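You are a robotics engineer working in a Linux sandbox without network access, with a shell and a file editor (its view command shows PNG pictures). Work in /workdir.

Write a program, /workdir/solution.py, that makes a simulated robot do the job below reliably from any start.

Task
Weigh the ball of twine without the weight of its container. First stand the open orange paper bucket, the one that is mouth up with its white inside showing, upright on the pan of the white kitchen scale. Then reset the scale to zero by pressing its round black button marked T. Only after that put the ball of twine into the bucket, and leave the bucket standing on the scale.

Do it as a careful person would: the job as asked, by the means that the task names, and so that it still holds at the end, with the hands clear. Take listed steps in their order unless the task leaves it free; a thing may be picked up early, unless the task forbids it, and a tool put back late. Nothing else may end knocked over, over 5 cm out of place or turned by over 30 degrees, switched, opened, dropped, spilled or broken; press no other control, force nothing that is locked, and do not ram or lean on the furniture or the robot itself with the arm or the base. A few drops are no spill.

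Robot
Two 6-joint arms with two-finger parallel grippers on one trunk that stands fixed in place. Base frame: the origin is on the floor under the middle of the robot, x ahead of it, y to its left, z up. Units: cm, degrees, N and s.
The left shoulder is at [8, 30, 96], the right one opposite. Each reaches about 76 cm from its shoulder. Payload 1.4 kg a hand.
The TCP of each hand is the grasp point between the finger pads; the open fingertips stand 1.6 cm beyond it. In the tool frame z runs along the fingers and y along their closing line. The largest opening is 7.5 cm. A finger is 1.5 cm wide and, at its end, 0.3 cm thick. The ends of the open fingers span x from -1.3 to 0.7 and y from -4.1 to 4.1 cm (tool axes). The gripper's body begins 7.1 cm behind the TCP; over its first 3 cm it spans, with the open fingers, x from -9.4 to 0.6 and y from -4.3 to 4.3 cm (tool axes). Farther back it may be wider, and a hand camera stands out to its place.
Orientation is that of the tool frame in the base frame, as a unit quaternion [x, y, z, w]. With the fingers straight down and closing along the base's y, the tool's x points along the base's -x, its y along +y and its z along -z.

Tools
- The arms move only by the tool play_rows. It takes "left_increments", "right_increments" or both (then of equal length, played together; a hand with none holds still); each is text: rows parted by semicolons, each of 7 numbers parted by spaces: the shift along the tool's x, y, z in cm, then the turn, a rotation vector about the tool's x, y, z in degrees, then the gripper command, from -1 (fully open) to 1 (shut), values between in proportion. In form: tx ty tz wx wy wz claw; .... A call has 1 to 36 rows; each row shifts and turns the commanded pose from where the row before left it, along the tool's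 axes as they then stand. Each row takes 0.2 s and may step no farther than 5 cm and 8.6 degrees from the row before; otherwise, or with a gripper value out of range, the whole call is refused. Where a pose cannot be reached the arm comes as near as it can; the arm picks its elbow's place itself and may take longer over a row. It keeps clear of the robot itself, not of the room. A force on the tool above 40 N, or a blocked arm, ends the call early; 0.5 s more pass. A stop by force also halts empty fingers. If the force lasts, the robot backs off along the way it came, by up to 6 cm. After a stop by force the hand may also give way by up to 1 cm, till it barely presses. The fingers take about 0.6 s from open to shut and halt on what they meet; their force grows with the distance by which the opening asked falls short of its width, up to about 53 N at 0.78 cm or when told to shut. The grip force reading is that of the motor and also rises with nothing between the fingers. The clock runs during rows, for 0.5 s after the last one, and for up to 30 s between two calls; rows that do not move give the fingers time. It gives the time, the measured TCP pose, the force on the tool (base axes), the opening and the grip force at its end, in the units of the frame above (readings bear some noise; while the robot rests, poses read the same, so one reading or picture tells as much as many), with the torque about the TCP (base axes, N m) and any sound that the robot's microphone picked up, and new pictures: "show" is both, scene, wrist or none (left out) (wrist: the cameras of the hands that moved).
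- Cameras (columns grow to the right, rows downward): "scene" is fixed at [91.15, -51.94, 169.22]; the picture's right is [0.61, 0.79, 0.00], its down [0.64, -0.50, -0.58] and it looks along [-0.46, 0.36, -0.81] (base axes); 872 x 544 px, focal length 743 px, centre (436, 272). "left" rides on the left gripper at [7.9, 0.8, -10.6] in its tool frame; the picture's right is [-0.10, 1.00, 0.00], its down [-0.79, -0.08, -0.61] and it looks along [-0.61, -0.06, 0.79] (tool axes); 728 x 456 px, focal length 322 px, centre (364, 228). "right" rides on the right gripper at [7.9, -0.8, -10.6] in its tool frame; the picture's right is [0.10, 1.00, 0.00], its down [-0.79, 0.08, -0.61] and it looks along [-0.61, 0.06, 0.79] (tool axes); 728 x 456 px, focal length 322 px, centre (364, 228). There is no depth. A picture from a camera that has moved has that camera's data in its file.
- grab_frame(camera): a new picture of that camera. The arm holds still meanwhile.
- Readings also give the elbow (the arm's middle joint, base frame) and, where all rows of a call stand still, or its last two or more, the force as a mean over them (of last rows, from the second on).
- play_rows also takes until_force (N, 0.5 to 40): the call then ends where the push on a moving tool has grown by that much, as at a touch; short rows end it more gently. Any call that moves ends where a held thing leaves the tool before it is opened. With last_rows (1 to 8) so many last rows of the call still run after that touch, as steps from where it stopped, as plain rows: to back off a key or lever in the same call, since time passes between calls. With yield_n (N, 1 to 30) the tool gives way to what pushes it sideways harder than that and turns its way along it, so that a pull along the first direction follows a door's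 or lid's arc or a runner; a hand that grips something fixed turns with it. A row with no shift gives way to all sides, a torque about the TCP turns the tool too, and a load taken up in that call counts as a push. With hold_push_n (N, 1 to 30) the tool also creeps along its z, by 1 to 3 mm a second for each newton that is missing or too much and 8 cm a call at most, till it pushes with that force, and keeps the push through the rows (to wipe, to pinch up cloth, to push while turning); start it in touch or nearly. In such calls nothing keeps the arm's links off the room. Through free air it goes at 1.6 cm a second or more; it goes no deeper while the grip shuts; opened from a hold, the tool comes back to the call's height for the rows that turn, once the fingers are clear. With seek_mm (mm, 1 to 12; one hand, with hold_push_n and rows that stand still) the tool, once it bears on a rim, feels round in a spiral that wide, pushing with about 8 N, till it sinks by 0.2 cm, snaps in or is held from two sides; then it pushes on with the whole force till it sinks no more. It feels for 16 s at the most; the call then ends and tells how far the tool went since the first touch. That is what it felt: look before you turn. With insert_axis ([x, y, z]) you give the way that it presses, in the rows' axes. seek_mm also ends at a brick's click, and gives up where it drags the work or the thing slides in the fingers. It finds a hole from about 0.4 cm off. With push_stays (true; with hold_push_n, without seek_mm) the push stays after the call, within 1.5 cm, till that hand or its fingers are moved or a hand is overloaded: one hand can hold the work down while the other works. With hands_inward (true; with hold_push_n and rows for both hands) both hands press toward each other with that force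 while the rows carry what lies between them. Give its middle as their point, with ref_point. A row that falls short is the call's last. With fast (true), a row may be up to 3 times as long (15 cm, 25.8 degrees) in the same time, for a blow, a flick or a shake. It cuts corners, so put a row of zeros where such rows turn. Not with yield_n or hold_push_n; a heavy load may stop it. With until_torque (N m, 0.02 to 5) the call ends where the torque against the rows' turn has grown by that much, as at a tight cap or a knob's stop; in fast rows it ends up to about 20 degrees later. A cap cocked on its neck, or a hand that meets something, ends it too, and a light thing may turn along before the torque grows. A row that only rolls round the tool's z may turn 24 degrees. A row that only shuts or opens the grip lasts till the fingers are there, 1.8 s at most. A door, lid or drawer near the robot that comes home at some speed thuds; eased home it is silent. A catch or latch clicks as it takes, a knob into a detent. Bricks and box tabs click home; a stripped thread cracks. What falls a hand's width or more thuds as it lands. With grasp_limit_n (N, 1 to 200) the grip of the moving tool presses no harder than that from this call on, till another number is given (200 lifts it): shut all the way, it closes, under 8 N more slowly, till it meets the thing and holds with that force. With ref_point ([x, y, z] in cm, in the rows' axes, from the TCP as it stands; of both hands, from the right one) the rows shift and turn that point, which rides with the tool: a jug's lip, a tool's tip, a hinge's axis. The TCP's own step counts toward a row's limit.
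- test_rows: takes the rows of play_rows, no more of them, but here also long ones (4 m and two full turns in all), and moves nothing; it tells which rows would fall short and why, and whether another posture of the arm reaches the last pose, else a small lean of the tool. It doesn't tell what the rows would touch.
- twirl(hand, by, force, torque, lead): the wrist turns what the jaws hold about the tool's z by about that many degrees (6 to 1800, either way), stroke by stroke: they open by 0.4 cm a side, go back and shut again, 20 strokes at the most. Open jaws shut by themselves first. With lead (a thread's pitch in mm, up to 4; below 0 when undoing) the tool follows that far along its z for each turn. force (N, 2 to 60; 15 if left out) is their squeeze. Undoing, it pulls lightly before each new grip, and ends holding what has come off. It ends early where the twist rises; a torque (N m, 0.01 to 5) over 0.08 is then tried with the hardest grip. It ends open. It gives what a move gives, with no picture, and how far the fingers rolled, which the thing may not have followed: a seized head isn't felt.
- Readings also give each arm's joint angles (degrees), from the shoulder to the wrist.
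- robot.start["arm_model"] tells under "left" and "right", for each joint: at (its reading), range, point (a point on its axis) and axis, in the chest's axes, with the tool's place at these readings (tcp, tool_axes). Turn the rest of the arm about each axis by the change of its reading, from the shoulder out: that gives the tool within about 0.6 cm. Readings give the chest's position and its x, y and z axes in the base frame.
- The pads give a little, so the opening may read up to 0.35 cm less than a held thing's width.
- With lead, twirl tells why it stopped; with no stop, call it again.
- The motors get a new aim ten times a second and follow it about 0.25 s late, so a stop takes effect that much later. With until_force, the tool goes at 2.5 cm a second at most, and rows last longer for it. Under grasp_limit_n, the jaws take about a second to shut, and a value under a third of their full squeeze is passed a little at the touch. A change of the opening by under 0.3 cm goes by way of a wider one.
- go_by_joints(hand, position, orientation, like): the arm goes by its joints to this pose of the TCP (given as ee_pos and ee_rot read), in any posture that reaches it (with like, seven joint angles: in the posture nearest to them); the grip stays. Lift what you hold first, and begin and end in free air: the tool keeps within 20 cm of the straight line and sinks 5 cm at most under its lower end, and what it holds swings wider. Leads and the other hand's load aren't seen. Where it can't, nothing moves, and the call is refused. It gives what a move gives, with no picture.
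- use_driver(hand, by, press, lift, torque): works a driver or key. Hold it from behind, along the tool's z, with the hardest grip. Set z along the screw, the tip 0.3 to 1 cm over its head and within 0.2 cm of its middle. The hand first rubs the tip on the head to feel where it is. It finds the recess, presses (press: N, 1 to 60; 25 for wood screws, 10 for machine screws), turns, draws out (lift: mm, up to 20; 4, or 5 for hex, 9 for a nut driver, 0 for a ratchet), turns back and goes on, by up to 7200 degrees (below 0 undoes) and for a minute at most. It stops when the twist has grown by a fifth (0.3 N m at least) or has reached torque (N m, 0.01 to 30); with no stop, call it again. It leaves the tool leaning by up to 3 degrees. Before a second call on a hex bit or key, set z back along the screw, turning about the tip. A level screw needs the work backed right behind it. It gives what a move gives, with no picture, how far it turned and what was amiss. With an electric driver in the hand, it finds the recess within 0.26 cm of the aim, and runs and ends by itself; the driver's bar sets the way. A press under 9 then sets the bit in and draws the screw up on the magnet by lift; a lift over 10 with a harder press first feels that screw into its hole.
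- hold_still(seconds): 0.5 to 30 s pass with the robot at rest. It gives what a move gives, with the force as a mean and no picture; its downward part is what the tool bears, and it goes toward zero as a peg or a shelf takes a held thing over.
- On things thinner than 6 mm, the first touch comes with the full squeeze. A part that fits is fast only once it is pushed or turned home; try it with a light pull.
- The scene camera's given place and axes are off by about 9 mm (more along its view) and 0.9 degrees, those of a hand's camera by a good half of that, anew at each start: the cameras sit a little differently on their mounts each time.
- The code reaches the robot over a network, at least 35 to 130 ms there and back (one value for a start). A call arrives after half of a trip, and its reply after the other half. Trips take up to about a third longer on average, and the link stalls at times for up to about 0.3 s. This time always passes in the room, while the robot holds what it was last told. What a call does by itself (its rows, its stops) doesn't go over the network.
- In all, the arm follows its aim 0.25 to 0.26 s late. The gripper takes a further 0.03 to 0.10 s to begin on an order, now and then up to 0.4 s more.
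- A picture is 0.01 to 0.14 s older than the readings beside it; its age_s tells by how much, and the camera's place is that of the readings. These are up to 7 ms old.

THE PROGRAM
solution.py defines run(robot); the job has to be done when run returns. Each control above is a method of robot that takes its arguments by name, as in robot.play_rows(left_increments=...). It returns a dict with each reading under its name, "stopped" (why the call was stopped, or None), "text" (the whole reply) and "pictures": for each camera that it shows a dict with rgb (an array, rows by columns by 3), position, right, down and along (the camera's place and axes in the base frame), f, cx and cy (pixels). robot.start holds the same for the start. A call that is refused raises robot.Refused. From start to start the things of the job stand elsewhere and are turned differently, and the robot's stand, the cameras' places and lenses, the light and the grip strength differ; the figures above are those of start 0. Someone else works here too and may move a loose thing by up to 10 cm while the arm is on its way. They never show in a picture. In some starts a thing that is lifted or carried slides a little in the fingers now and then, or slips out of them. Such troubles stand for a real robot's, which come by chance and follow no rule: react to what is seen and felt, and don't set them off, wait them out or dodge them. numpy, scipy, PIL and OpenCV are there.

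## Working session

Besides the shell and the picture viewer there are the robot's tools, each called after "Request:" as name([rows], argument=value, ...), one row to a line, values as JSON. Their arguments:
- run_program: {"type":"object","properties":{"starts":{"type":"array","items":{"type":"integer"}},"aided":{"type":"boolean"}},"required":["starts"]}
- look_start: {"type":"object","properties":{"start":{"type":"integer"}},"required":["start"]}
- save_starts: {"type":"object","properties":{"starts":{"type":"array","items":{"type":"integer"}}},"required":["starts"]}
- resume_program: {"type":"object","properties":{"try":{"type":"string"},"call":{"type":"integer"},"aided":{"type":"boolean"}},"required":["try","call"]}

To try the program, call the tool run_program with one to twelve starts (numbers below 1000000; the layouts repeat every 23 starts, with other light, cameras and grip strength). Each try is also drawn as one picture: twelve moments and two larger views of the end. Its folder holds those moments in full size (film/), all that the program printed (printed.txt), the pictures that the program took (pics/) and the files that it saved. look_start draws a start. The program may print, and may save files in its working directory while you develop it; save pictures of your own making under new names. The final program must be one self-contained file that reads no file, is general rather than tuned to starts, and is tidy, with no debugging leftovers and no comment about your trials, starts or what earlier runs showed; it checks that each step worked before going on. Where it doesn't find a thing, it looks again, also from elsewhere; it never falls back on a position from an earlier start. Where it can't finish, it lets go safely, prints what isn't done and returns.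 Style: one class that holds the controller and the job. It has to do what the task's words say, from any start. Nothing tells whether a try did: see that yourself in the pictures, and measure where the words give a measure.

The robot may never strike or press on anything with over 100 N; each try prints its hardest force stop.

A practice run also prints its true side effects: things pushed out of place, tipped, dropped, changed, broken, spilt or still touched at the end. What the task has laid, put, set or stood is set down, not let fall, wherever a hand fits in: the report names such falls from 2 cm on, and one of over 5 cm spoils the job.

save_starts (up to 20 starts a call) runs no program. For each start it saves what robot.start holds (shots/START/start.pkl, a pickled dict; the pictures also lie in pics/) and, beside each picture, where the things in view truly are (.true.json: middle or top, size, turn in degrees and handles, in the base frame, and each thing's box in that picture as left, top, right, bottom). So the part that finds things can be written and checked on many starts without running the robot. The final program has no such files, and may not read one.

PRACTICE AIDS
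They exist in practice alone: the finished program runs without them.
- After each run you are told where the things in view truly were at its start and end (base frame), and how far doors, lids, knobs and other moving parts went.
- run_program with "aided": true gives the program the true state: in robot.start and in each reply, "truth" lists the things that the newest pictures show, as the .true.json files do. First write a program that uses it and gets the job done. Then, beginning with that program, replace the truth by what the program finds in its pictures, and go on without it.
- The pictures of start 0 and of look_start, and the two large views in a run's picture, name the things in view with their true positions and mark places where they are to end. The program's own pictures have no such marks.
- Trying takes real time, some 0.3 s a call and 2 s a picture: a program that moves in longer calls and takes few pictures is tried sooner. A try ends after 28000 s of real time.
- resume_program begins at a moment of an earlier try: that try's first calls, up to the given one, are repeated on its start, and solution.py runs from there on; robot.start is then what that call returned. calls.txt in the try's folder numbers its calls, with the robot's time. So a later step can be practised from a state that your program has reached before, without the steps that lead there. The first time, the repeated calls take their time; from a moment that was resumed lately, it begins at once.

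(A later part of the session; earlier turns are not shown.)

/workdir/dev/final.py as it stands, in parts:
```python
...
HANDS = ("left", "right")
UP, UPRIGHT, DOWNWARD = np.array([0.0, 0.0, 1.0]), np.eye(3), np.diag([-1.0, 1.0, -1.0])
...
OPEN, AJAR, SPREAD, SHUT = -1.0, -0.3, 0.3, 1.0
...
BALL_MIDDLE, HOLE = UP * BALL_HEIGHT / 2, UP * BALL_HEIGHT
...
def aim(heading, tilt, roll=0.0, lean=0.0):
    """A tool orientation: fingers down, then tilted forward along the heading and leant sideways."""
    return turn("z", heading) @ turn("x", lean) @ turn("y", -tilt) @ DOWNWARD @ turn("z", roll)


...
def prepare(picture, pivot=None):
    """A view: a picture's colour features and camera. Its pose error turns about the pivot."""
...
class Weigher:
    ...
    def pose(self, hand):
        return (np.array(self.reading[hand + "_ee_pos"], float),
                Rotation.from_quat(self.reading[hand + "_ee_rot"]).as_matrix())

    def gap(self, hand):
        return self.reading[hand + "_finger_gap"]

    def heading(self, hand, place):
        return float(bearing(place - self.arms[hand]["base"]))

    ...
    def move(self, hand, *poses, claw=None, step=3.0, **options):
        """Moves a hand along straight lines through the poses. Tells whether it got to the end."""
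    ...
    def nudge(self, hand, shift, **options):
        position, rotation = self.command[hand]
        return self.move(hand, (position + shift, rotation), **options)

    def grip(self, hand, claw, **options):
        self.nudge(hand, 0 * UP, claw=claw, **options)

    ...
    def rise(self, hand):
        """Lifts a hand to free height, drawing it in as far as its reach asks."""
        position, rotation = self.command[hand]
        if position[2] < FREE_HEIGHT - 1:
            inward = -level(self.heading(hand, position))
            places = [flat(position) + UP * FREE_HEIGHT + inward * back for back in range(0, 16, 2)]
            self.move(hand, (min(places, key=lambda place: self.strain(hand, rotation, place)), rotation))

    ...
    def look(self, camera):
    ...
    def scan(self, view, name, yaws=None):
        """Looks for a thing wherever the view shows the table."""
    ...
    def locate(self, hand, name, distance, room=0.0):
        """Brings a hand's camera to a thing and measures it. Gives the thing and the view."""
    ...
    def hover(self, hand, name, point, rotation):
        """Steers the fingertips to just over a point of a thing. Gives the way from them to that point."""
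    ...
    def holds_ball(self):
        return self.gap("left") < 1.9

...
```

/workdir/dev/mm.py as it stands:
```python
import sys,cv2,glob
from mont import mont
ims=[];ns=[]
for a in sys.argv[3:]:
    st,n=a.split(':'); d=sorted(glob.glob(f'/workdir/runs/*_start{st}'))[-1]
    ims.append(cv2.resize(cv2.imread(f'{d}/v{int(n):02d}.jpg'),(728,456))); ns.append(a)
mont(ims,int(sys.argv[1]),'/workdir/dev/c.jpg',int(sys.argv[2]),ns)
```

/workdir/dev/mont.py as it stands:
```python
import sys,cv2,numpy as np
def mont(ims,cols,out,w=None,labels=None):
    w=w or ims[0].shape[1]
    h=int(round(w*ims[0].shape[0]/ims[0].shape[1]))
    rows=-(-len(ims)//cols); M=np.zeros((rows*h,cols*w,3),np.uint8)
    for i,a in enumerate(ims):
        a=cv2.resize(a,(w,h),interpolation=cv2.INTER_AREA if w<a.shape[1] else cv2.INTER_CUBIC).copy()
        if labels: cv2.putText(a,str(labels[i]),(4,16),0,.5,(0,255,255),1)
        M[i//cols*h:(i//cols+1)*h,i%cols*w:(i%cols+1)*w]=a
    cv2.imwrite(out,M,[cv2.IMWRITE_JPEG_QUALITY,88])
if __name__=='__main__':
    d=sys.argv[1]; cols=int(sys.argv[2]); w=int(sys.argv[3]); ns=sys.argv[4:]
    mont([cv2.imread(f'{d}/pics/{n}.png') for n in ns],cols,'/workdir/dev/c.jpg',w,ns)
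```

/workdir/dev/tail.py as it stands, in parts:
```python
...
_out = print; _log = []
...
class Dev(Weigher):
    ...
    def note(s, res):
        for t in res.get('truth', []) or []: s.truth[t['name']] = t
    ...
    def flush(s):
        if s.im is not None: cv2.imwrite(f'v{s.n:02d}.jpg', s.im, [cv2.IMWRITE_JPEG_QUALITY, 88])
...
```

```bash
cd /workdir/dev; f(){ cut -c1-150 | sed 's/<put_ball//; s/<release_ball<lower_ball//; s/<release_ball<release_ball/<rel/; s/nudge<//'; }; for s in 20 22 31; do echo S$s; awk '/hover<take_ball/{f=1} f' ../runs/012_start$s/dev.txt | grep -vE "^ +(scale|shows|look|bucket)|park|watch|carry|PEEK|==" | f | tail -n +3 | head -$([ $s = 20 ] && echo 32 || echo 14); done
```

```text
S20
 100.2 l reach<hover<take_ball [47.  35.2 86. ] tilt 26 err [0.2 0.1 0.6] r0.6 F[1. 2. 2.] gap 0.03 
 101.0 l reach<hover [46.8 35.1 85.5] tilt 26 err [0.1 0.2 0.6] r0.5 F[-0.  1.  3.] gap 0.03 
       ball [47.8 35.3 75.2] q0.68 sh0.96 [0.6 1. ] lean 0.2 slant [-1.6 -3.2] true-err [0.  0.2 0.2] tilt 0 
 103.6 l take_ball [47.  35.  81.8] tilt 26 err [0.5 0.2 0.9] r1.2 F[0. 1. 4.] gap 0.03 
 109.2 l grip<take_ball [47.  35.  81.8] tilt 26 err [0.5 0.2 0.9] r1.2 F[0. 0. 4.] gap 0.05 
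 111.0 l take_ball [47.5 35.2 87. ] tilt 26 err [-0.7 -0.  -1.1] r2.1 F[ 1. -0. -4.] gap 0.06 
       ball [47.  35.2 78.6] q0.55 sh0.56 [0.63 0.  ] lean 1.6 slant [-0.4 -0.7] true-err [0.  0.2 0.6] tilt 3 
 120.1 l lower_ball [57.   7.8 87.3] tilt 28 err [-0.3  0.2  0. ] r0.6 F[-13.   7.  -3.] gap 0.08 
 121.5 l lower_ball [57.5  7.5 84.7] tilt 26 err [-0.1  0.3  0.9] r0.1 F[-9.  4.  1.] gap 0.08 
 122.7 l release_ball [57.3  7.8 85.8] tilt 26 err [-0.2  0.2 -0.1] r0.7 F[-13.   5.  -2.] gap 0.09 
 124.0 l grip<release_ball [57.3  7.8 85.8] tilt 26 err [-0.2  0.2 -0.1] r0.7 F[-6.  3. -2.] gap 0.01 
 125.7 l rel [57.3  7.8 88.1] tilt 26 err [-0.3  0.2 -0.3] r0.7 F[-10.   5.  -3.] gap 0.01 
 131.3 l grip<release_ball [57.3  7.8 88.1] tilt 26 err [-0.2  0.1 -0.2] r0.7 F[-5.  2. -3.] gap 0.21 
 132.8 l release_ball [57.3  7.8 85.8] tilt 26 err [-0.1  0.2 -0. ] r0.7 F[ 9. -5.  1.] gap 0.22 
 134.1 l grip<release_ball [57.3  7.8 85.8] tilt 26 err [-0.2  0.2 -0.1] r0.8 F[ 1. -1. -0.] gap 0.02 
 135.9 l rel [57.3  7.8 88.5] tilt 26 err [-0.2  0.1 -0. ] r0.6 F[-11.   5.  -2.] gap 0.02 
 141.5 l grip<release_ball [57.3  7.8 88.5] tilt 26 err [-0.1  0.2 -0. ] r0.5 F[-0. -1. -1.] gap 0.27 
 142.9 l release_ball [57.3  7.8 85.8] tilt 26 err [-0.2  0.2 -0.1] r0.8 F[ 8. -4.  2.] gap 0.24 
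 144.2 l grip<release_ball [57.3  7.8 85.8] tilt 26 err [-0.1  0.2 -0.1] r0.8 F[ 5. -1.  2.] gap 0.0 
 146.3 l rel [57.3  7.8 88.9] tilt 26 err [-0.1  0.1 -0.2] r0.6 F[-8.  4. -3.] gap 0.0 
 151.9 l grip<release_ball [57.3  7.8 88.9] tilt 26 err [-0.1  0.1 -0.2] r0.6 F[-0.  0. -0.] gap 0.31 
 153.5 l release_ball [57.3  7.8 85.8] tilt 26 err [-0.1  0.2 -0.1] r0.8 F[ 7. -3.  2.] gap 0.32 
 154.6 l grip<release_ball [57.3  7.8 85.8] tilt 26 err [-0.1  0.2 -0.1] r0.8 F[-1. -0.  0.] gap 0.0 
 156.8 l rel [57.3  7.8 89.3] tilt 26 err [-0.1  0.2 -0.1] r0.7 F[-14.   7.  -5.] gap 0.0 
 162.4 l grip<release_ball [57.3  7.8 89.3] tilt 26 err [-0.1  0.2 -0.1] r0.7 F[ 2. -1. -0.] gap 0.39 
 164.1 l release_ball [57.3  7.8 85.8] tilt 26 err [-0.3  0.2 -0.1] r1.3 F[-6.  2.  0.] gap 0.38 
 164.9 l grip<release_ball [57.3  7.8 85.8] tilt 26 err [-0.1  0.1 -0. ] r0.9 F[ 7. -2.  1.] gap 0.0 
 167.1 l rel [57.3  7.8 89.7] tilt 26 err [ 0.1 -0.   0.5] r0.5 F[-15.   6.  -3.] gap 0.0 
 169.0 l grip<release_ball [57.3  7.8 89.7] tilt 26 err [ 0.2 -0.   0.8] r0.8 F[-0.  1.  1.] gap 2.6 
 171.3 l lower_ball [ 56.3   8.1 101.4] tilt 40 err [ 0.2 -0.  -0.6] r0.7 F[13. -5.  5.] gap 2.6 
The ball is in the bucket on the zeroed scale.
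S22
  75.6 l reach<hover<take_ball [41.  25.5 85.6] tilt 22 err [0.1 0.1 0.4] r0.5 F[4. 1. 1.] gap 0.0 
  76.4 l reach<hover [40.9 25.4 85.3] tilt 22 err [0.2 0.  0.5] r0.5 F[0. 2. 2.] gap 0.0 
       ball [41.7 25.4 74.9] q0.90 sh0.96 [0.97 1.  ] lean 0.2 slant [ 0.2 -2.9] true-err [-0.2 -0.  -0.1] tilt 0 
  78.8 l take_ball [40.9 25.4 81.6] tilt 22 err [ 0.7 -0.   0.8] r1.5 F[ 0. -0.  3.] gap 0.0 
  84.4 l grip<take_ball [40.9 25.4 81.6] tilt 22 err [0.8 0.  0.8] r1.8 F[ 1. -0.  3.] gap 0.0 
  86.1 l take_ball [41.7 25.4 86.7] tilt 22 err [-0.7  0.1 -0.9] r1.4 F[ 1. -1. -4.] gap 0.01 
       ball [41.1 25.6 78.3] q0.85 sh0.60 [1.   0.33] lean 0.7 slant [-0.3  0.4] true-err [ 0.2 -0.  -0. ] tilt 3 
  94.4 l lower_ball [53.4  5.9 87.3] tilt 22 err [-0.5  0.2  0. ] r0.6 F[-6.  2. -3.] gap 0.08 
  95.8 l lower_ball [53.9  5.6 84.7] tilt 22 err [-0.1  0.1  0.7] r0.3 F[-3.  1.  1.] gap 0.09 
  96.8 l release_ball [53.8  5.7 85.8] tilt 22 err [-0.  -0.  -0.2] r0.3 F[ 1.  0. -1.] gap 0.09 
  97.6 l grip<release_ball [53.8  5.7 85.8] tilt 22 err [-0.  -0.  -0.2] r0.3 F[0. 0. 1.] gap 0.1 
  99.4 l rel [53.7  5.7 88. ] tilt 22 err [-0.1  0.2 -0.3] r0.7 F[-13.   7.  -3.] gap 0.12 
 100.8 l grip<release_ball [53.7  5.7 88. ] tilt 22 err [-0.2  0.1 -0.3] r0.7 F[-0.  0.  1.] gap 2.6 
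 103.0 l lower_ball [ 52.6   6.3 101.5] tilt 36 err [ 0.1  0.  -1. ] r0.9 F[ 1.  0. -1.] gap 2.6 
S31
  72.3 l reach<hover<take_ball [41.9 38.6 85.7] tilt 22 err [0.1 0.2 0.5] r0.6 F[ 0. -0.  3.] gap 0.0 
  73.1 l reach<hover [41.8 38.5 85.3] tilt 22 err [0.  0.2 0.4] r0.5 F[1. 1. 1.] gap 0.0 
       ball [42.7 38.7 74.8] q0.76 sh0.96 [0.73 1.  ] lean 0.2 slant [ 0.2 -2.2] true-err [-0.1  0.  -0.2] tilt 0 
  75.5 l take_ball [42.  38.3 81.6] tilt 22 err [0.3 0.2 0.9] r1.1 F[0. 1. 5.] gap 0.0 
  81.5 l grip<take_ball [42.  38.3 81.6] tilt 22 err [0.4 0.3 1. ] r1.2 F[-1.  0.  1.] gap 0.04 
  83.3 l take_ball [42.4 38.6 86.8] tilt 22 err [-0.7 -0.1 -1. ] r1.5 F[-0.  0. -2.] gap 0.05 
       ball [41.7 38.5 78.9] q0.65 sh0.69 [0.69 0.86] lean 6.7 slant [-3.6 -1.1] true-err [-0.3  0.4  0.6] tilt 3 
  92.3 l lower_ball [41.8  8.2 86.9] tilt 22 err [-0.2  0.2  0.2] r0.4 F[-0.  0.  0.] gap 0.15 
  93.7 l lower_ball [42.   8.  84.3] tilt 22 err [-0.2  0.2  1. ] r0.4 F[1. 1. 7.] gap 0.15 
  94.7 l release_ball [41.8  8.3 85.6] tilt 22 err [ 0.   0.  -0.2] r0.4 F[ 4. -2.  0.] gap 0.16 
  96.0 l grip<release_ball [41.8  8.3 85.6] tilt 22 err [ 0.   0.1 -0.1] r0.2 F[ 1. -0.  0.] gap 0.0 
  97.6 l rel [41.7  8.1 87.9] tilt 22 err [-0.2  0.3 -0.8] r1.1 F[-3.  2. -2.] gap 0.0 
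  99.0 l grip<release_ball [41.7  8.1 87.9] tilt 22 err [-0.2  0.3 -0.7] r1.2 F[ 1.  1. -0.] gap 2.62 
 101.2 l lower_ball [ 41.8   8.2 101.2] tilt 22 err [-0.1  0.1 -0.1] r0.1 F[-4.  3. -4.] gap 2.62 
```

```bash
cd /workdir/dev; f(){ cut -c1-165 | sed 's/<put_ball//; s/nudge<//'; }; echo S13; awk '/click/{f=1} f' ../runs/012_start13/dev.txt | grep -E "^ +(scale|bucket)|look|lower_ball<put|PEEK" | f | head -22; echo S15; head -24 ../runs/012_start15/dev.txt | f
```

```text
S13
   look v10 right [ 0.12  0.33 -0.95] 0.9
       scale [48.1 -3.3 74.7] q0.88 sh0.71 [1.   0.94 1.  ] lean 0.5 slant [-1.2  2.6] true-err [-0.1 -0.9 -0.3] tilt 0 
       bucket [49.6 -4.2 76.7] q0.75 sh0.88 [0.72 0.86 0.84 1.   0.88] lean 1.9 slant [-0. -0.] true-err [-0.4 -0.8 -0.1] tilt 0 
   look v11 right [ 0.12  0.33 -0.95] 0.9
       scale [48.3 -3.  73.7] q0.91 sh0.82 [1. 1. 1.] lean 0.5 slant [-2.4  2.7] true-err [ 0.1 -0.6 -1.3] tilt 0 
       bucket [49.9 -3.8 75.6] q0.85 sh0.98 [0.88 0.91 0.98 1.   1.  ] lean 0.8 slant [-0. -0.] true-err [-0.2 -0.5 -1.2] tilt 0 
   look v12 left [ 0.54 -0.01 -0.42] 0.92
       scale [48.3 -3.3 75.2] q0.89 sh0.76 [0.96 1.   1.  ] lean 0.5 slant [-0.2 -2.9] true-err [ 0.1 -0.9  0.2] tilt 0 
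       bucket [49.8 -3.8 77.2] q0.80 sh0.73 [1.   0.92 0.62 1.   1.  ] lean 0.3 slant [-0. -0.] true-err [-0.3 -0.6  0.4] tilt 0 
   look v13 left [ 0.54 -0.01 -0.42] 0.92
   look v14 left
   look v15 left
   look v16 left
   look v17 right [ 0.12  0.33 -0.95] 0.9
       bucket [46.9 -5.3 75.3] q0.55 sh0.93 [0.88 0.25 0.38 1.   0.99] lean 0.3 slant [-0.3 -1.6] true-err [-3.2 -2.1 -1.5] tilt 0 
  93.0 l carry_ball<lower_ball [ 46.3  -4.9 101.8] tilt 38 err [-0.3  0.4 -0.2] r1.1 F[ 1. -0.  1.] gap 0.25 
  95.6 l lower_ball [46.9 -5.4 87.6] tilt 26 err [-0.1  0.1  0.3] r0.2 F[ 1. -2.  1.] gap 0.3 
  97.0 l lower_ball [47.  -5.5 85. ] tilt 26 err [-0.   0.1  0.8] r0.2 F[ 5. -4.  6.] gap 0.3 
   look v18 right [ 0.12  0.33 -0.95] 0.9
   PEEK ('bucket', [50.1, -3.2, 84.0], 0) ('scale', [48.2, -2.4, 75.9], 0) ('ball', [47.0, -4.7, 81.3], 1)
   look v19 left
   PEEK ('bucket', [50.1, -3.2, 84.0], 0) ('scale', [48.2, -2.4, 75.9], 0) ('ball', [46.9, -4.9, 81.3], 0)
S15
   1.3 l rise [39.8 29.8 97. ] tilt 0 err [-0.1  0.1 -0.5] r1.0 F[-2.  0. -2.] gap 7.5 
   2.5 r rise [ 30.6 -30.   97. ] tilt 0 err [-0.3 -0.  -0.3] r0.8 F[-1.  0. -4.] gap 7.51 
       bucket [ 52.6 -23.3  73.8] q0.72 sh1.00 [0.88 0.81 0.62 0.95 0.69] lean 1.1 slant [-0. -0.] true-err [ 1.1  1.1 -1.2] tilt 0 
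       scale [46.  26.4 76. ] q0.31 sh1.00 [0.42 0.25 0.14] lean 0.2 slant [ 0. -0.] true-err [-0.3 26.4  1. ] tilt 0 REJECTED
       ball [38.6 23.1 72.7] q0.92 sh0.96 [1. 1.] lean 0.1 slant [-0. -0.] true-err [ 0.7  1.4 -2.3] tilt 0 
== advance {'placed': False, 'presses': 0, 'tared': False} cpu 5
   8.5 l reach<park [32.4 35.6 98. ] tilt 10 err [ 0.1 -0.1 -0.2] r0.9 F[3. 0. 0.] gap 7.5 
   9.9 r reach<park<hunt [ 32.4 -35.6  98. ] tilt 10 err [-0.2  0.1 -0. ] r0.9 F[ 4. -2.  2.] gap 7.51 
   look v01 scene
       scale [46.  26.3 76. ] q0.28 sh1.00 [0.38 0.25 0.12] lean 0.2 slant [ 0. -0.] true-err [-0.3 26.3  1. ] tilt 0 REJECTED
  20.6 r reach<watch<hunt [ 38.4 -31.  101.5] tilt 10 err [-0.1 -0.2 -0.1] r0.5 F[-2. -1. -3.] gap 7.51 
   look v02 right [ 0.34 -0.41 -0.52] 0.92
       scale [46.2 -0.2 74.9] q0.90 sh0.92 [0.96 1.   1.  ] lean 0.0 slant [-0.7 -0.4] true-err [-0.1 -0.2 -0.1] tilt 0 
  28.6 r reach<park<hunt [ 32.4 -35.6  98. ] tilt 10 err [ 0.  -0.2 -0.1] r0.5 F[ 5. -1.  2.] gap 7.51 
  31.4 r reach<watch<locate [39.  -6.4 99.3] tilt 10 err [-0.  -0.2  0.3] r0.6 F[-8. -6. -5.] gap 7.51 
   look v03 right [ 0.34 -0.41 -0.52] 0.92
       scale [46.5  0.2 75.1] q0.91 sh1.00 [0.97 1.   1.  ] lean 0.1 slant [ 0.8 -0.9] true-err [0.2 0.2 0.1] tilt 0 
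       shows_load False
       bucket [47.7 -1.1 76.3] q0.10 sh0.89 [0.   0.49 0.   0.   0.  ] lean 0.0 slant [-0.  0.] true-err [-3.7 23.2  1.3] tilt 0 REJECTED
  34.3 r reach<watch<locate [ 45.4 -24.9 100.8] tilt 10 err [ 0.  -0.1  0.2] r0.4 F[-11.  -2.  -6.] gap 7.51 
   look v04 right [ 0.34 -0.41 -0.52] 0.92
       bucket [ 52.  -24.5  75.2] q0.64 sh0.97 [0.72 1.   0.53 0.74 0.15] lean 1.1 slant [0.2 1.1] true-err [ 0.5 -0.1  0.2] tilt 0 
  37.0 l reach<watch<locate [27.4 15.2 98.1] tilt 35 err [0.  0.1 0.1] r0.5 F[-0.  1. -0.] gap 7.5 
   look v05 left [-0.07 -0.09 -0.31] 0.92
```

```bash
cd /workdir/dev; python3 mm.py 3 520 13:17 22:17 18:18 15:4 19:4 16:2; cat > x1.py <<'EOF'

def run(robot):
    d = Dev(robot); d.note(robot.start)
    try:
        for hand in HANDS: d.rise(hand)
        d.scan(prepare(robot.start["pictures"]["scene"]), 'ball')
        for tilt, first in ((24, 0.3), (30, 0.6), (24, 0.8), (30, 0.9)):
            ball = d.locate('left', 'ball', 27)[0]
            rotation = aim(d.heading('left', ball['place']), tilt)
            d.grip('left', SHUT)
            miss = d.hover('left', 'ball', HOLE, rotation)
            if miss is None: _out('no hover'); continue
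            p0 = d.pose('left')[0]; o = []
            d.nudge('left', miss - UP * first, step=0.4)
            for k in range(4):
                p = d.pose('left')[0] - p0 - miss
                d.grip('left', SPREAD); o.append(f"{p.round(2)} g{d.gap('left')}")
                if d.gap('left') < 1.0: break
                d.grip('left', SHUT); d.nudge('left', -UP * 0.3, step=0.3)
            pos = d.pose('left')[0]
            d.move('left', (pos + UP * 4, rotation), step=1.0); g1 = d.gap('left')
            d.nudge('left', np.array([0, 5., 0])); d.nudge('left', np.array([0, -5., 0])); robot.hold_still(seconds=8)
            d.move('left', (pos - UP * 0.6, rotation), step=0.7); g2 = d.gap('left')
            d.nudge('left', UP * 0.9); d.grip('left', SHUT); g3 = d.gap('left'); d.nudge('left', UP * 2.3, step=0.5)
            d.look('left'); t = d.truth['ball of twine']
            _out('tilt', tilt, *o, '| lift', g1, 'end', g2, 'shut', g3, 'ball z', t['centre'][2], 'tilt', t['tilt'])
            d.grip('left', SPREAD)
            if d.holds_ball(): _out('stuck'); break
    finally: d.flush(); open('dev.txt', 'w').write(''.join(_log))
EOF
cat final.py tail.py x1.py > ../solution.py
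```

```text
(no output)
```

View /workdir/dev/c.jpg

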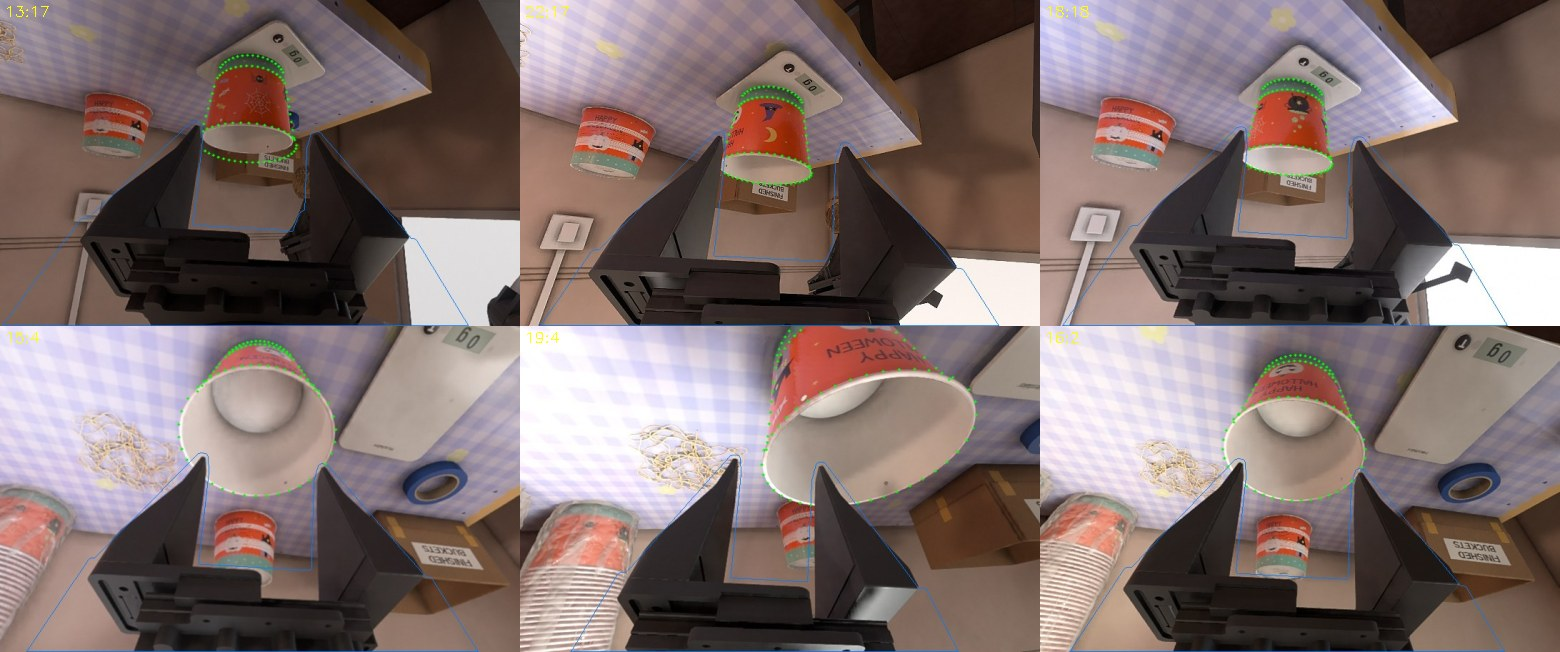

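Request:
run_program(starts=[20,22,18,7], aided=true)

```text
start 20: the program ran to its end; ended at 169 s after 94 calls; force stops 0; side effects: none; picture: runs/013_start20/film.png
truly, at the start (base frame, cm): blank bucket middle [67.3, -17.8, 82.2], turned -157.0 degrees; kitchen scale middle [55.1, 7.2, 75.9], turned -97.0 degrees; kitchen scale tare button middle [45.9, 2.8, 76.9], slid to -0.0 (shut 0.0, open 0.2); ball of twine middle [47.8, 35.1, 78.6], turned -156.0 degrees; masking tape middle [75.5, 22.9, 76.2], turned -90.0 degrees; twine length middle [77.9, -41.8, 75.1]; twine length middle [78.0, -43.6, 75.4]; twine length middle [76.5, -49.3, 75.3]; twine length middle [77.2, -48.8, 75.1]; twine length middle [77.1, -49.4, 75.6]; twine length middle [79.7, -45.5, 75.4]; twine length middle [80.4, -43.5, 75.2]
truly, at the end (base frame, cm): blank bucket middle [67.3, -17.8, 82.2], turned -157.0 degrees; kitchen scale middle [55.1, 7.2, 75.9], turned -97.0 degrees; kitchen scale tare button middle [45.9, 2.8, 76.9], slid to -0.0 (shut 0.0, open 0.2); ball of twine middle [46.8, 34.8, 78.6], turned -169.0 degrees; masking tape middle [75.5, 22.9, 76.2], turned -90.0 degrees
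truly, parts that move: kitchen scale tare button slides from 0 (shut) to 2 (open) mm: -0 at the start, -0 to -0 on the way, -0 at the end
tilt 24 [0.22 0.11 0.16] g1.58 [ 0.44  0.19 -0.32] g0.96 | lift 0.96 end 1.0 shut 0.0 ball z 78.6 tilt 0
tilt 30 [ 0.52  0.09 -0.29] g1.22 [ 0.71  0.06 -0.37] g0.78 | lift 0.79 end 0.78 shut 0.0 ball z 78.6 tilt 0
tilt 24 [ 0.31  0.06 -0.2 ] g1.2 [ 0.34  0.07 -0.5 ] g0.97 | lift 0.97 end 1.0 shut 0.01 ball z 78.6 tilt 0
tilt 30 [ 0.53  0.12 -0.51] g0.82 | lift 0.83 end 0.83 shut 0.0 ball z 78.6 tilt 0

start 22: the program ran to its end; ended at 140 s after 85 calls; force stops 0; side effects: none; picture: runs/013_start22/film.png
truly, at the start (base frame, cm): blank bucket middle [47.2, -20.1, 82.2], turned -38.0 degrees; kitchen scale middle [51.8, 5.0, 75.9], turned -90.0 degrees; kitchen scale tare button middle [43.2, -0.5, 76.9], slid to -0.0 (shut 0.0, open 0.2); ball of twine middle [41.9, 25.4, 78.6], turned -44.0 degrees; masking tape middle [67.3, 22.0, 76.2], turned -90.0 degrees
truly, at the end (base frame, cm): blank bucket middle [47.2, -20.1, 82.2], turned -38.0 degrees; kitchen scale middle [51.8, 5.0, 75.9], turned -90.0 degrees; kitchen scale tare button middle [43.2, -0.5, 76.9], slid to -0.0 (shut 0.0, open 0.2); ball of twine middle [40.9, 25.1, 78.6], turned -48.0 degrees; masking tape middle [67.3, 22.0, 76.2], turned -90.0 degrees
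truly, parts that move: kitchen scale tare button slides from 0 (shut) to 2 (open) mm: -0 at the start, -0 to -0 on the way, -0 at the end
tilt 24 [ 0.22 -0.17 -0.38] g0.95 | lift 0.96 end 0.97 shut 0.0 ball z 78.6 tilt 0
tilt 30 [ 0.31 -0.01 -0.39] g0.89 | lift 0.89 end 0.92 shut 0.0 ball z 78.6 tilt 0
tilt 24 [ 0.24 -0.22 -0.6 ] g0.81 | lift 0.81 end 0.84 shut 0.01 ball z 78.6 tilt 0
tilt 30 [ 0.4  -0.07 -0.62] g0.74 | lift 0.74 end 0.81 shut 0.0 ball z 78.6 tilt 0

start 18: the program ran to its end; ended at 131 s after 81 calls; force stops 0; side effects: none; picture: runs/013_start18/film.png
truly, at the start (base frame, cm): blank bucket middle [61.1, -19.9, 82.2], turned 95.0 degrees; kitchen scale middle [55.0, 3.9, 75.9], turned -90.0 degrees; kitchen scale tare button middle [46.4, -1.6, 76.9], slid to -0.0 (shut 0.0, open 0.2); ball of twine middle [42.0, 23.6, 78.6], turned 75.0 degrees; masking tape middle [70.5, 20.9, 76.2], turned -90.0 degrees
truly, at the end (base frame, cm): blank bucket middle [61.1, -19.9, 82.2], turned 95.0 degrees; kitchen scale middle [55.0, 3.9, 75.9], turned -90.0 degrees; kitchen scale tare button middle [46.4, -1.6, 76.9], slid to -0.0 (shut 0.0, open 0.2); ball of twine middle [50.1, 25.3, 78.6], turned 82.0 degrees; masking tape middle [70.5, 20.9, 76.2], turned -90.0 degrees; twine length middle [72.9, -41.8, 75.1]; twine length middle [73.0, -43.6, 75.4]; twine length middle [71.5, -49.3, 75.3]; twine length middle [75.4, -43.5, 75.2]; packing carton middle [94.0, 28.9, 83.5], turned -88.0 degrees
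truly, parts that move: kitchen scale tare button slides from 0 (shut) to 2 (open) mm: -0 at the start, -0 to -0 on the way, -0 at the end
tilt 24 [ 0.15 -0.1  -0.21] g1.13 [ 0.26 -0.15 -0.42] g1.01 [ 0.3  -0.15 -0.62] g0.88 | lift 0.89 end 0.93 shut 0.0 ball z 78.6 tilt 0
tilt 30 [ 0.38 -0.05 -0.31] g0.95 | lift 0.95 end 0.99 shut 0.0 ball z 78.6 tilt 0
no hover
tilt 30 [ 0.49 -0.04 -0.54] g0.86 | lift 0.86 end 0.9 shut 0.0 ball z 78.6 tilt 0

start 7: the program crashed; ended at 83 s after 60 calls; force stops 0; side effects: none; picture: runs/013_start7/film.png
truly, at the start (base frame, cm): blank bucket middle [67.3, -17.2, 82.2], turned -104.0 degrees; kitchen scale middle [60.0, 9.5, 75.9], turned -90.0 degrees; kitchen scale tare button middle [51.4, 4.0, 76.9], slid to -0.0 (shut 0.0, open 0.2); ball of twine middle [60.4, 33.5, 78.6], turned 99.0 degrees; masking tape middle [75.5, 26.5, 76.2], turned -90.0 degrees
truly, at the end (base frame, cm): blank bucket middle [67.3, -17.2, 82.2], turned -104.0 degrees; kitchen scale middle [60.0, 9.5, 75.9], turned -90.0 degrees; kitchen scale tare button middle [51.4, 4.0, 76.9], slid to -0.0 (shut 0.0, open 0.2); ball of twine middle [60.3, 35.0, 78.7], turned 125.0 degrees
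truly, parts that move: kitchen scale tare button slides from 0 (shut) to 2 (open) mm: -0 at the start, -0 to -0 on the way, -0 at the end
tilt 24 [ 0.08 -0.02  0.07] g2.6 [ 0.2  -0.13 -0.17] g2.6 [ 0.36 -0.21 -0.24] g2.57 [ 0.62 -0.31 -0.24] g2.58 | lift 0.02 end 0.02 shut 0.02 ball z 78.7 tilt 68
Traceback (most recent call last):
  File "solution.py", line 960, in run
    ball = d.locate('left', 'ball', 27)[0]
           ~~~~~~~~^^^^^^^^^^^^^^^^^^^^
  File "solution.py", line 573, in locate
    self.hunt(hand, name)
    ~~~~~~~~~^^^^^^^^^^^^
  File "solution.py", line 567, in hunt
    raise RuntimeError(f"the {name} is nowhere to be seen")
RuntimeError: the ball is nowhere to be seen
```

```bash
cd /workdir/dev; head -42 ../runs/013_start7/dev.txt | cut -c1-150 | sed 's/nudge<//' | tail -n +5 | head -30;  python3 mm.py 3 520 7:2 7:3 7:4 7:5 7:6 7:7
```

```text
   look v01 left [0. 0. 0.] 0.68
       ball [60.  33.  74.7] q0.93 sh1.00 [1. 1.] lean 0.0 slant [-0.4 -0.4] true-err [-0.4 -0.5 -0.3] tilt 0 
   7.1 l grip [50.3 35.4 97.8] tilt 15 err [-0.  -0.2  0.3] r0.6 F[-3. -1. -0.] gap 0.0 
   9.2 l reach<hover [59.3 33.  88.4] tilt 24 err [-0.3  0.3  0.3] r0.3 F[ 1. -0. -0.] gap 0.0 
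   look v02 left
       ball [60.  32.9 75.1] q0.93 sh1.00 [1. 1.] lean 0.1 slant [-0.4 -1.4] true-err [-0.4 -0.6  0.1] tilt 0 
  10.5 l reach<hover [59.3 32.9 85.8] tilt 24 err [0.2 0.3 0.9] r0.7 F[-1.  1.  1.] gap 0.0 
  11.4 l reach<hover [59.2 32.7 85. ] tilt 24 err [0.1 0.3 0.6] r0.6 F[2. 1. 1.] gap 0.0 
   look v03 left
       ball [60.1 32.9 75.1] q0.90 sh0.94 [1.   0.93] lean 0.1 slant [-0.2 -1.8] true-err [-0.3 -0.6  0.1] tilt 0 
  13.5 l nudge [59.3 32.5 82.9] tilt 24 err [0.2 0.3 0.9] r1.0 F[3. 1. 3.] gap 0.0 
  14.5 l grip [59.3 32.5 82.9] tilt 24 err [0.2 0.2 0.8] r0.9 F[-0.  1.  1.] gap 2.6 
  15.6 l grip [59.3 32.5 82.9] tilt 24 err [0.2 0.2 0.7] r1.0 F[0. 0. 1.] gap 0.0 
  16.4 l nudge [59.3 32.5 82.6] tilt 24 err [0.3 0.2 1. ] r1.3 F[-2.  0.  4.] gap 0.0 
  17.4 l grip [59.3 32.5 82.6] tilt 24 err [0.3 0.2 1. ] r1.4 F[-3.  1.  1.] gap 2.6 
  18.5 l grip [59.3 32.5 82.6] tilt 24 err [0.4 0.1 1. ] r1.6 F[2. 1. 2.] gap 0.0 
  19.3 l nudge [59.3 32.5 82.3] tilt 24 err [0.4 0.1 1.2] r1.7 F[ 4. -0.  1.] gap 0.0 
  20.4 l grip [59.3 32.5 82.3] tilt 24 err [0.5 0.1 1.2] r1.6 F[-4.  1.  2.] gap 2.57 
  21.4 l grip [59.3 32.5 82.3] tilt 24 err [ 0.7 -0.   1.3] r2.3 F[-3.  0.  3.] gap 0.01 
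  22.2 l nudge [59.3 32.5 82. ] tilt 24 err [ 0.7 -0.   1.5] r2.1 F[-3. -0.  3.] gap 0.01 
  23.3 l grip [59.3 32.5 82. ] tilt 24 err [ 0.4 -0.   0.8] r1.2 F[2. 0. 1.] gap 2.58 
  24.3 l grip [59.3 32.5 82. ] tilt 24 err [ 0.5 -0.2  0.9] r1.7 F[ 0. -0.  2.] gap 0.02 
  25.2 l nudge [59.3 32.5 81.7] tilt 24 err [ 0.5 -0.2  1.1] r1.7 F[ 2. -0.  2.] gap 0.02 
  27.0 l  [59.8 32.4 86.8] tilt 24 err [-0.1 -0.  -0.5] r0.6 F[-4.  0. -1.] gap 0.02 
  28.1 l nudge [59.8 37.4 86.8] tilt 24 err [0.2 0.1 0.6] r0.9 F[-14.  -2.  -3.] gap 0.02 
  29.1 l nudge [59.8 32.4 86.8] tilt 24 err [-0.1  0.1 -0.5] r0.8 F[7. 0. 1.] gap 0.02 
  39.8 l  [59.8 32.4 82.2] tilt 24 err [ 0.2 -0.   1. ] r1.1 F[-1.  1.  2.] gap 0.02 
  40.6 l nudge [59.8 32.4 83.1] tilt 24 err [-0.1 -0.   0.2] r0.7 F[-5. -0. -0.] gap 0.02 
  41.4 l grip [59.8 32.4 83.1] tilt 24 err [-0.1 -0.   0.1] r0.7 F[-5. -0. -1.] gap 0.02 
  43.0 l nudge [59.8 32.4 85.4] tilt 24 err [-0.3 -0.  -0.9] r1.0 F[-2.  0. -1.] gap 0.02 
```

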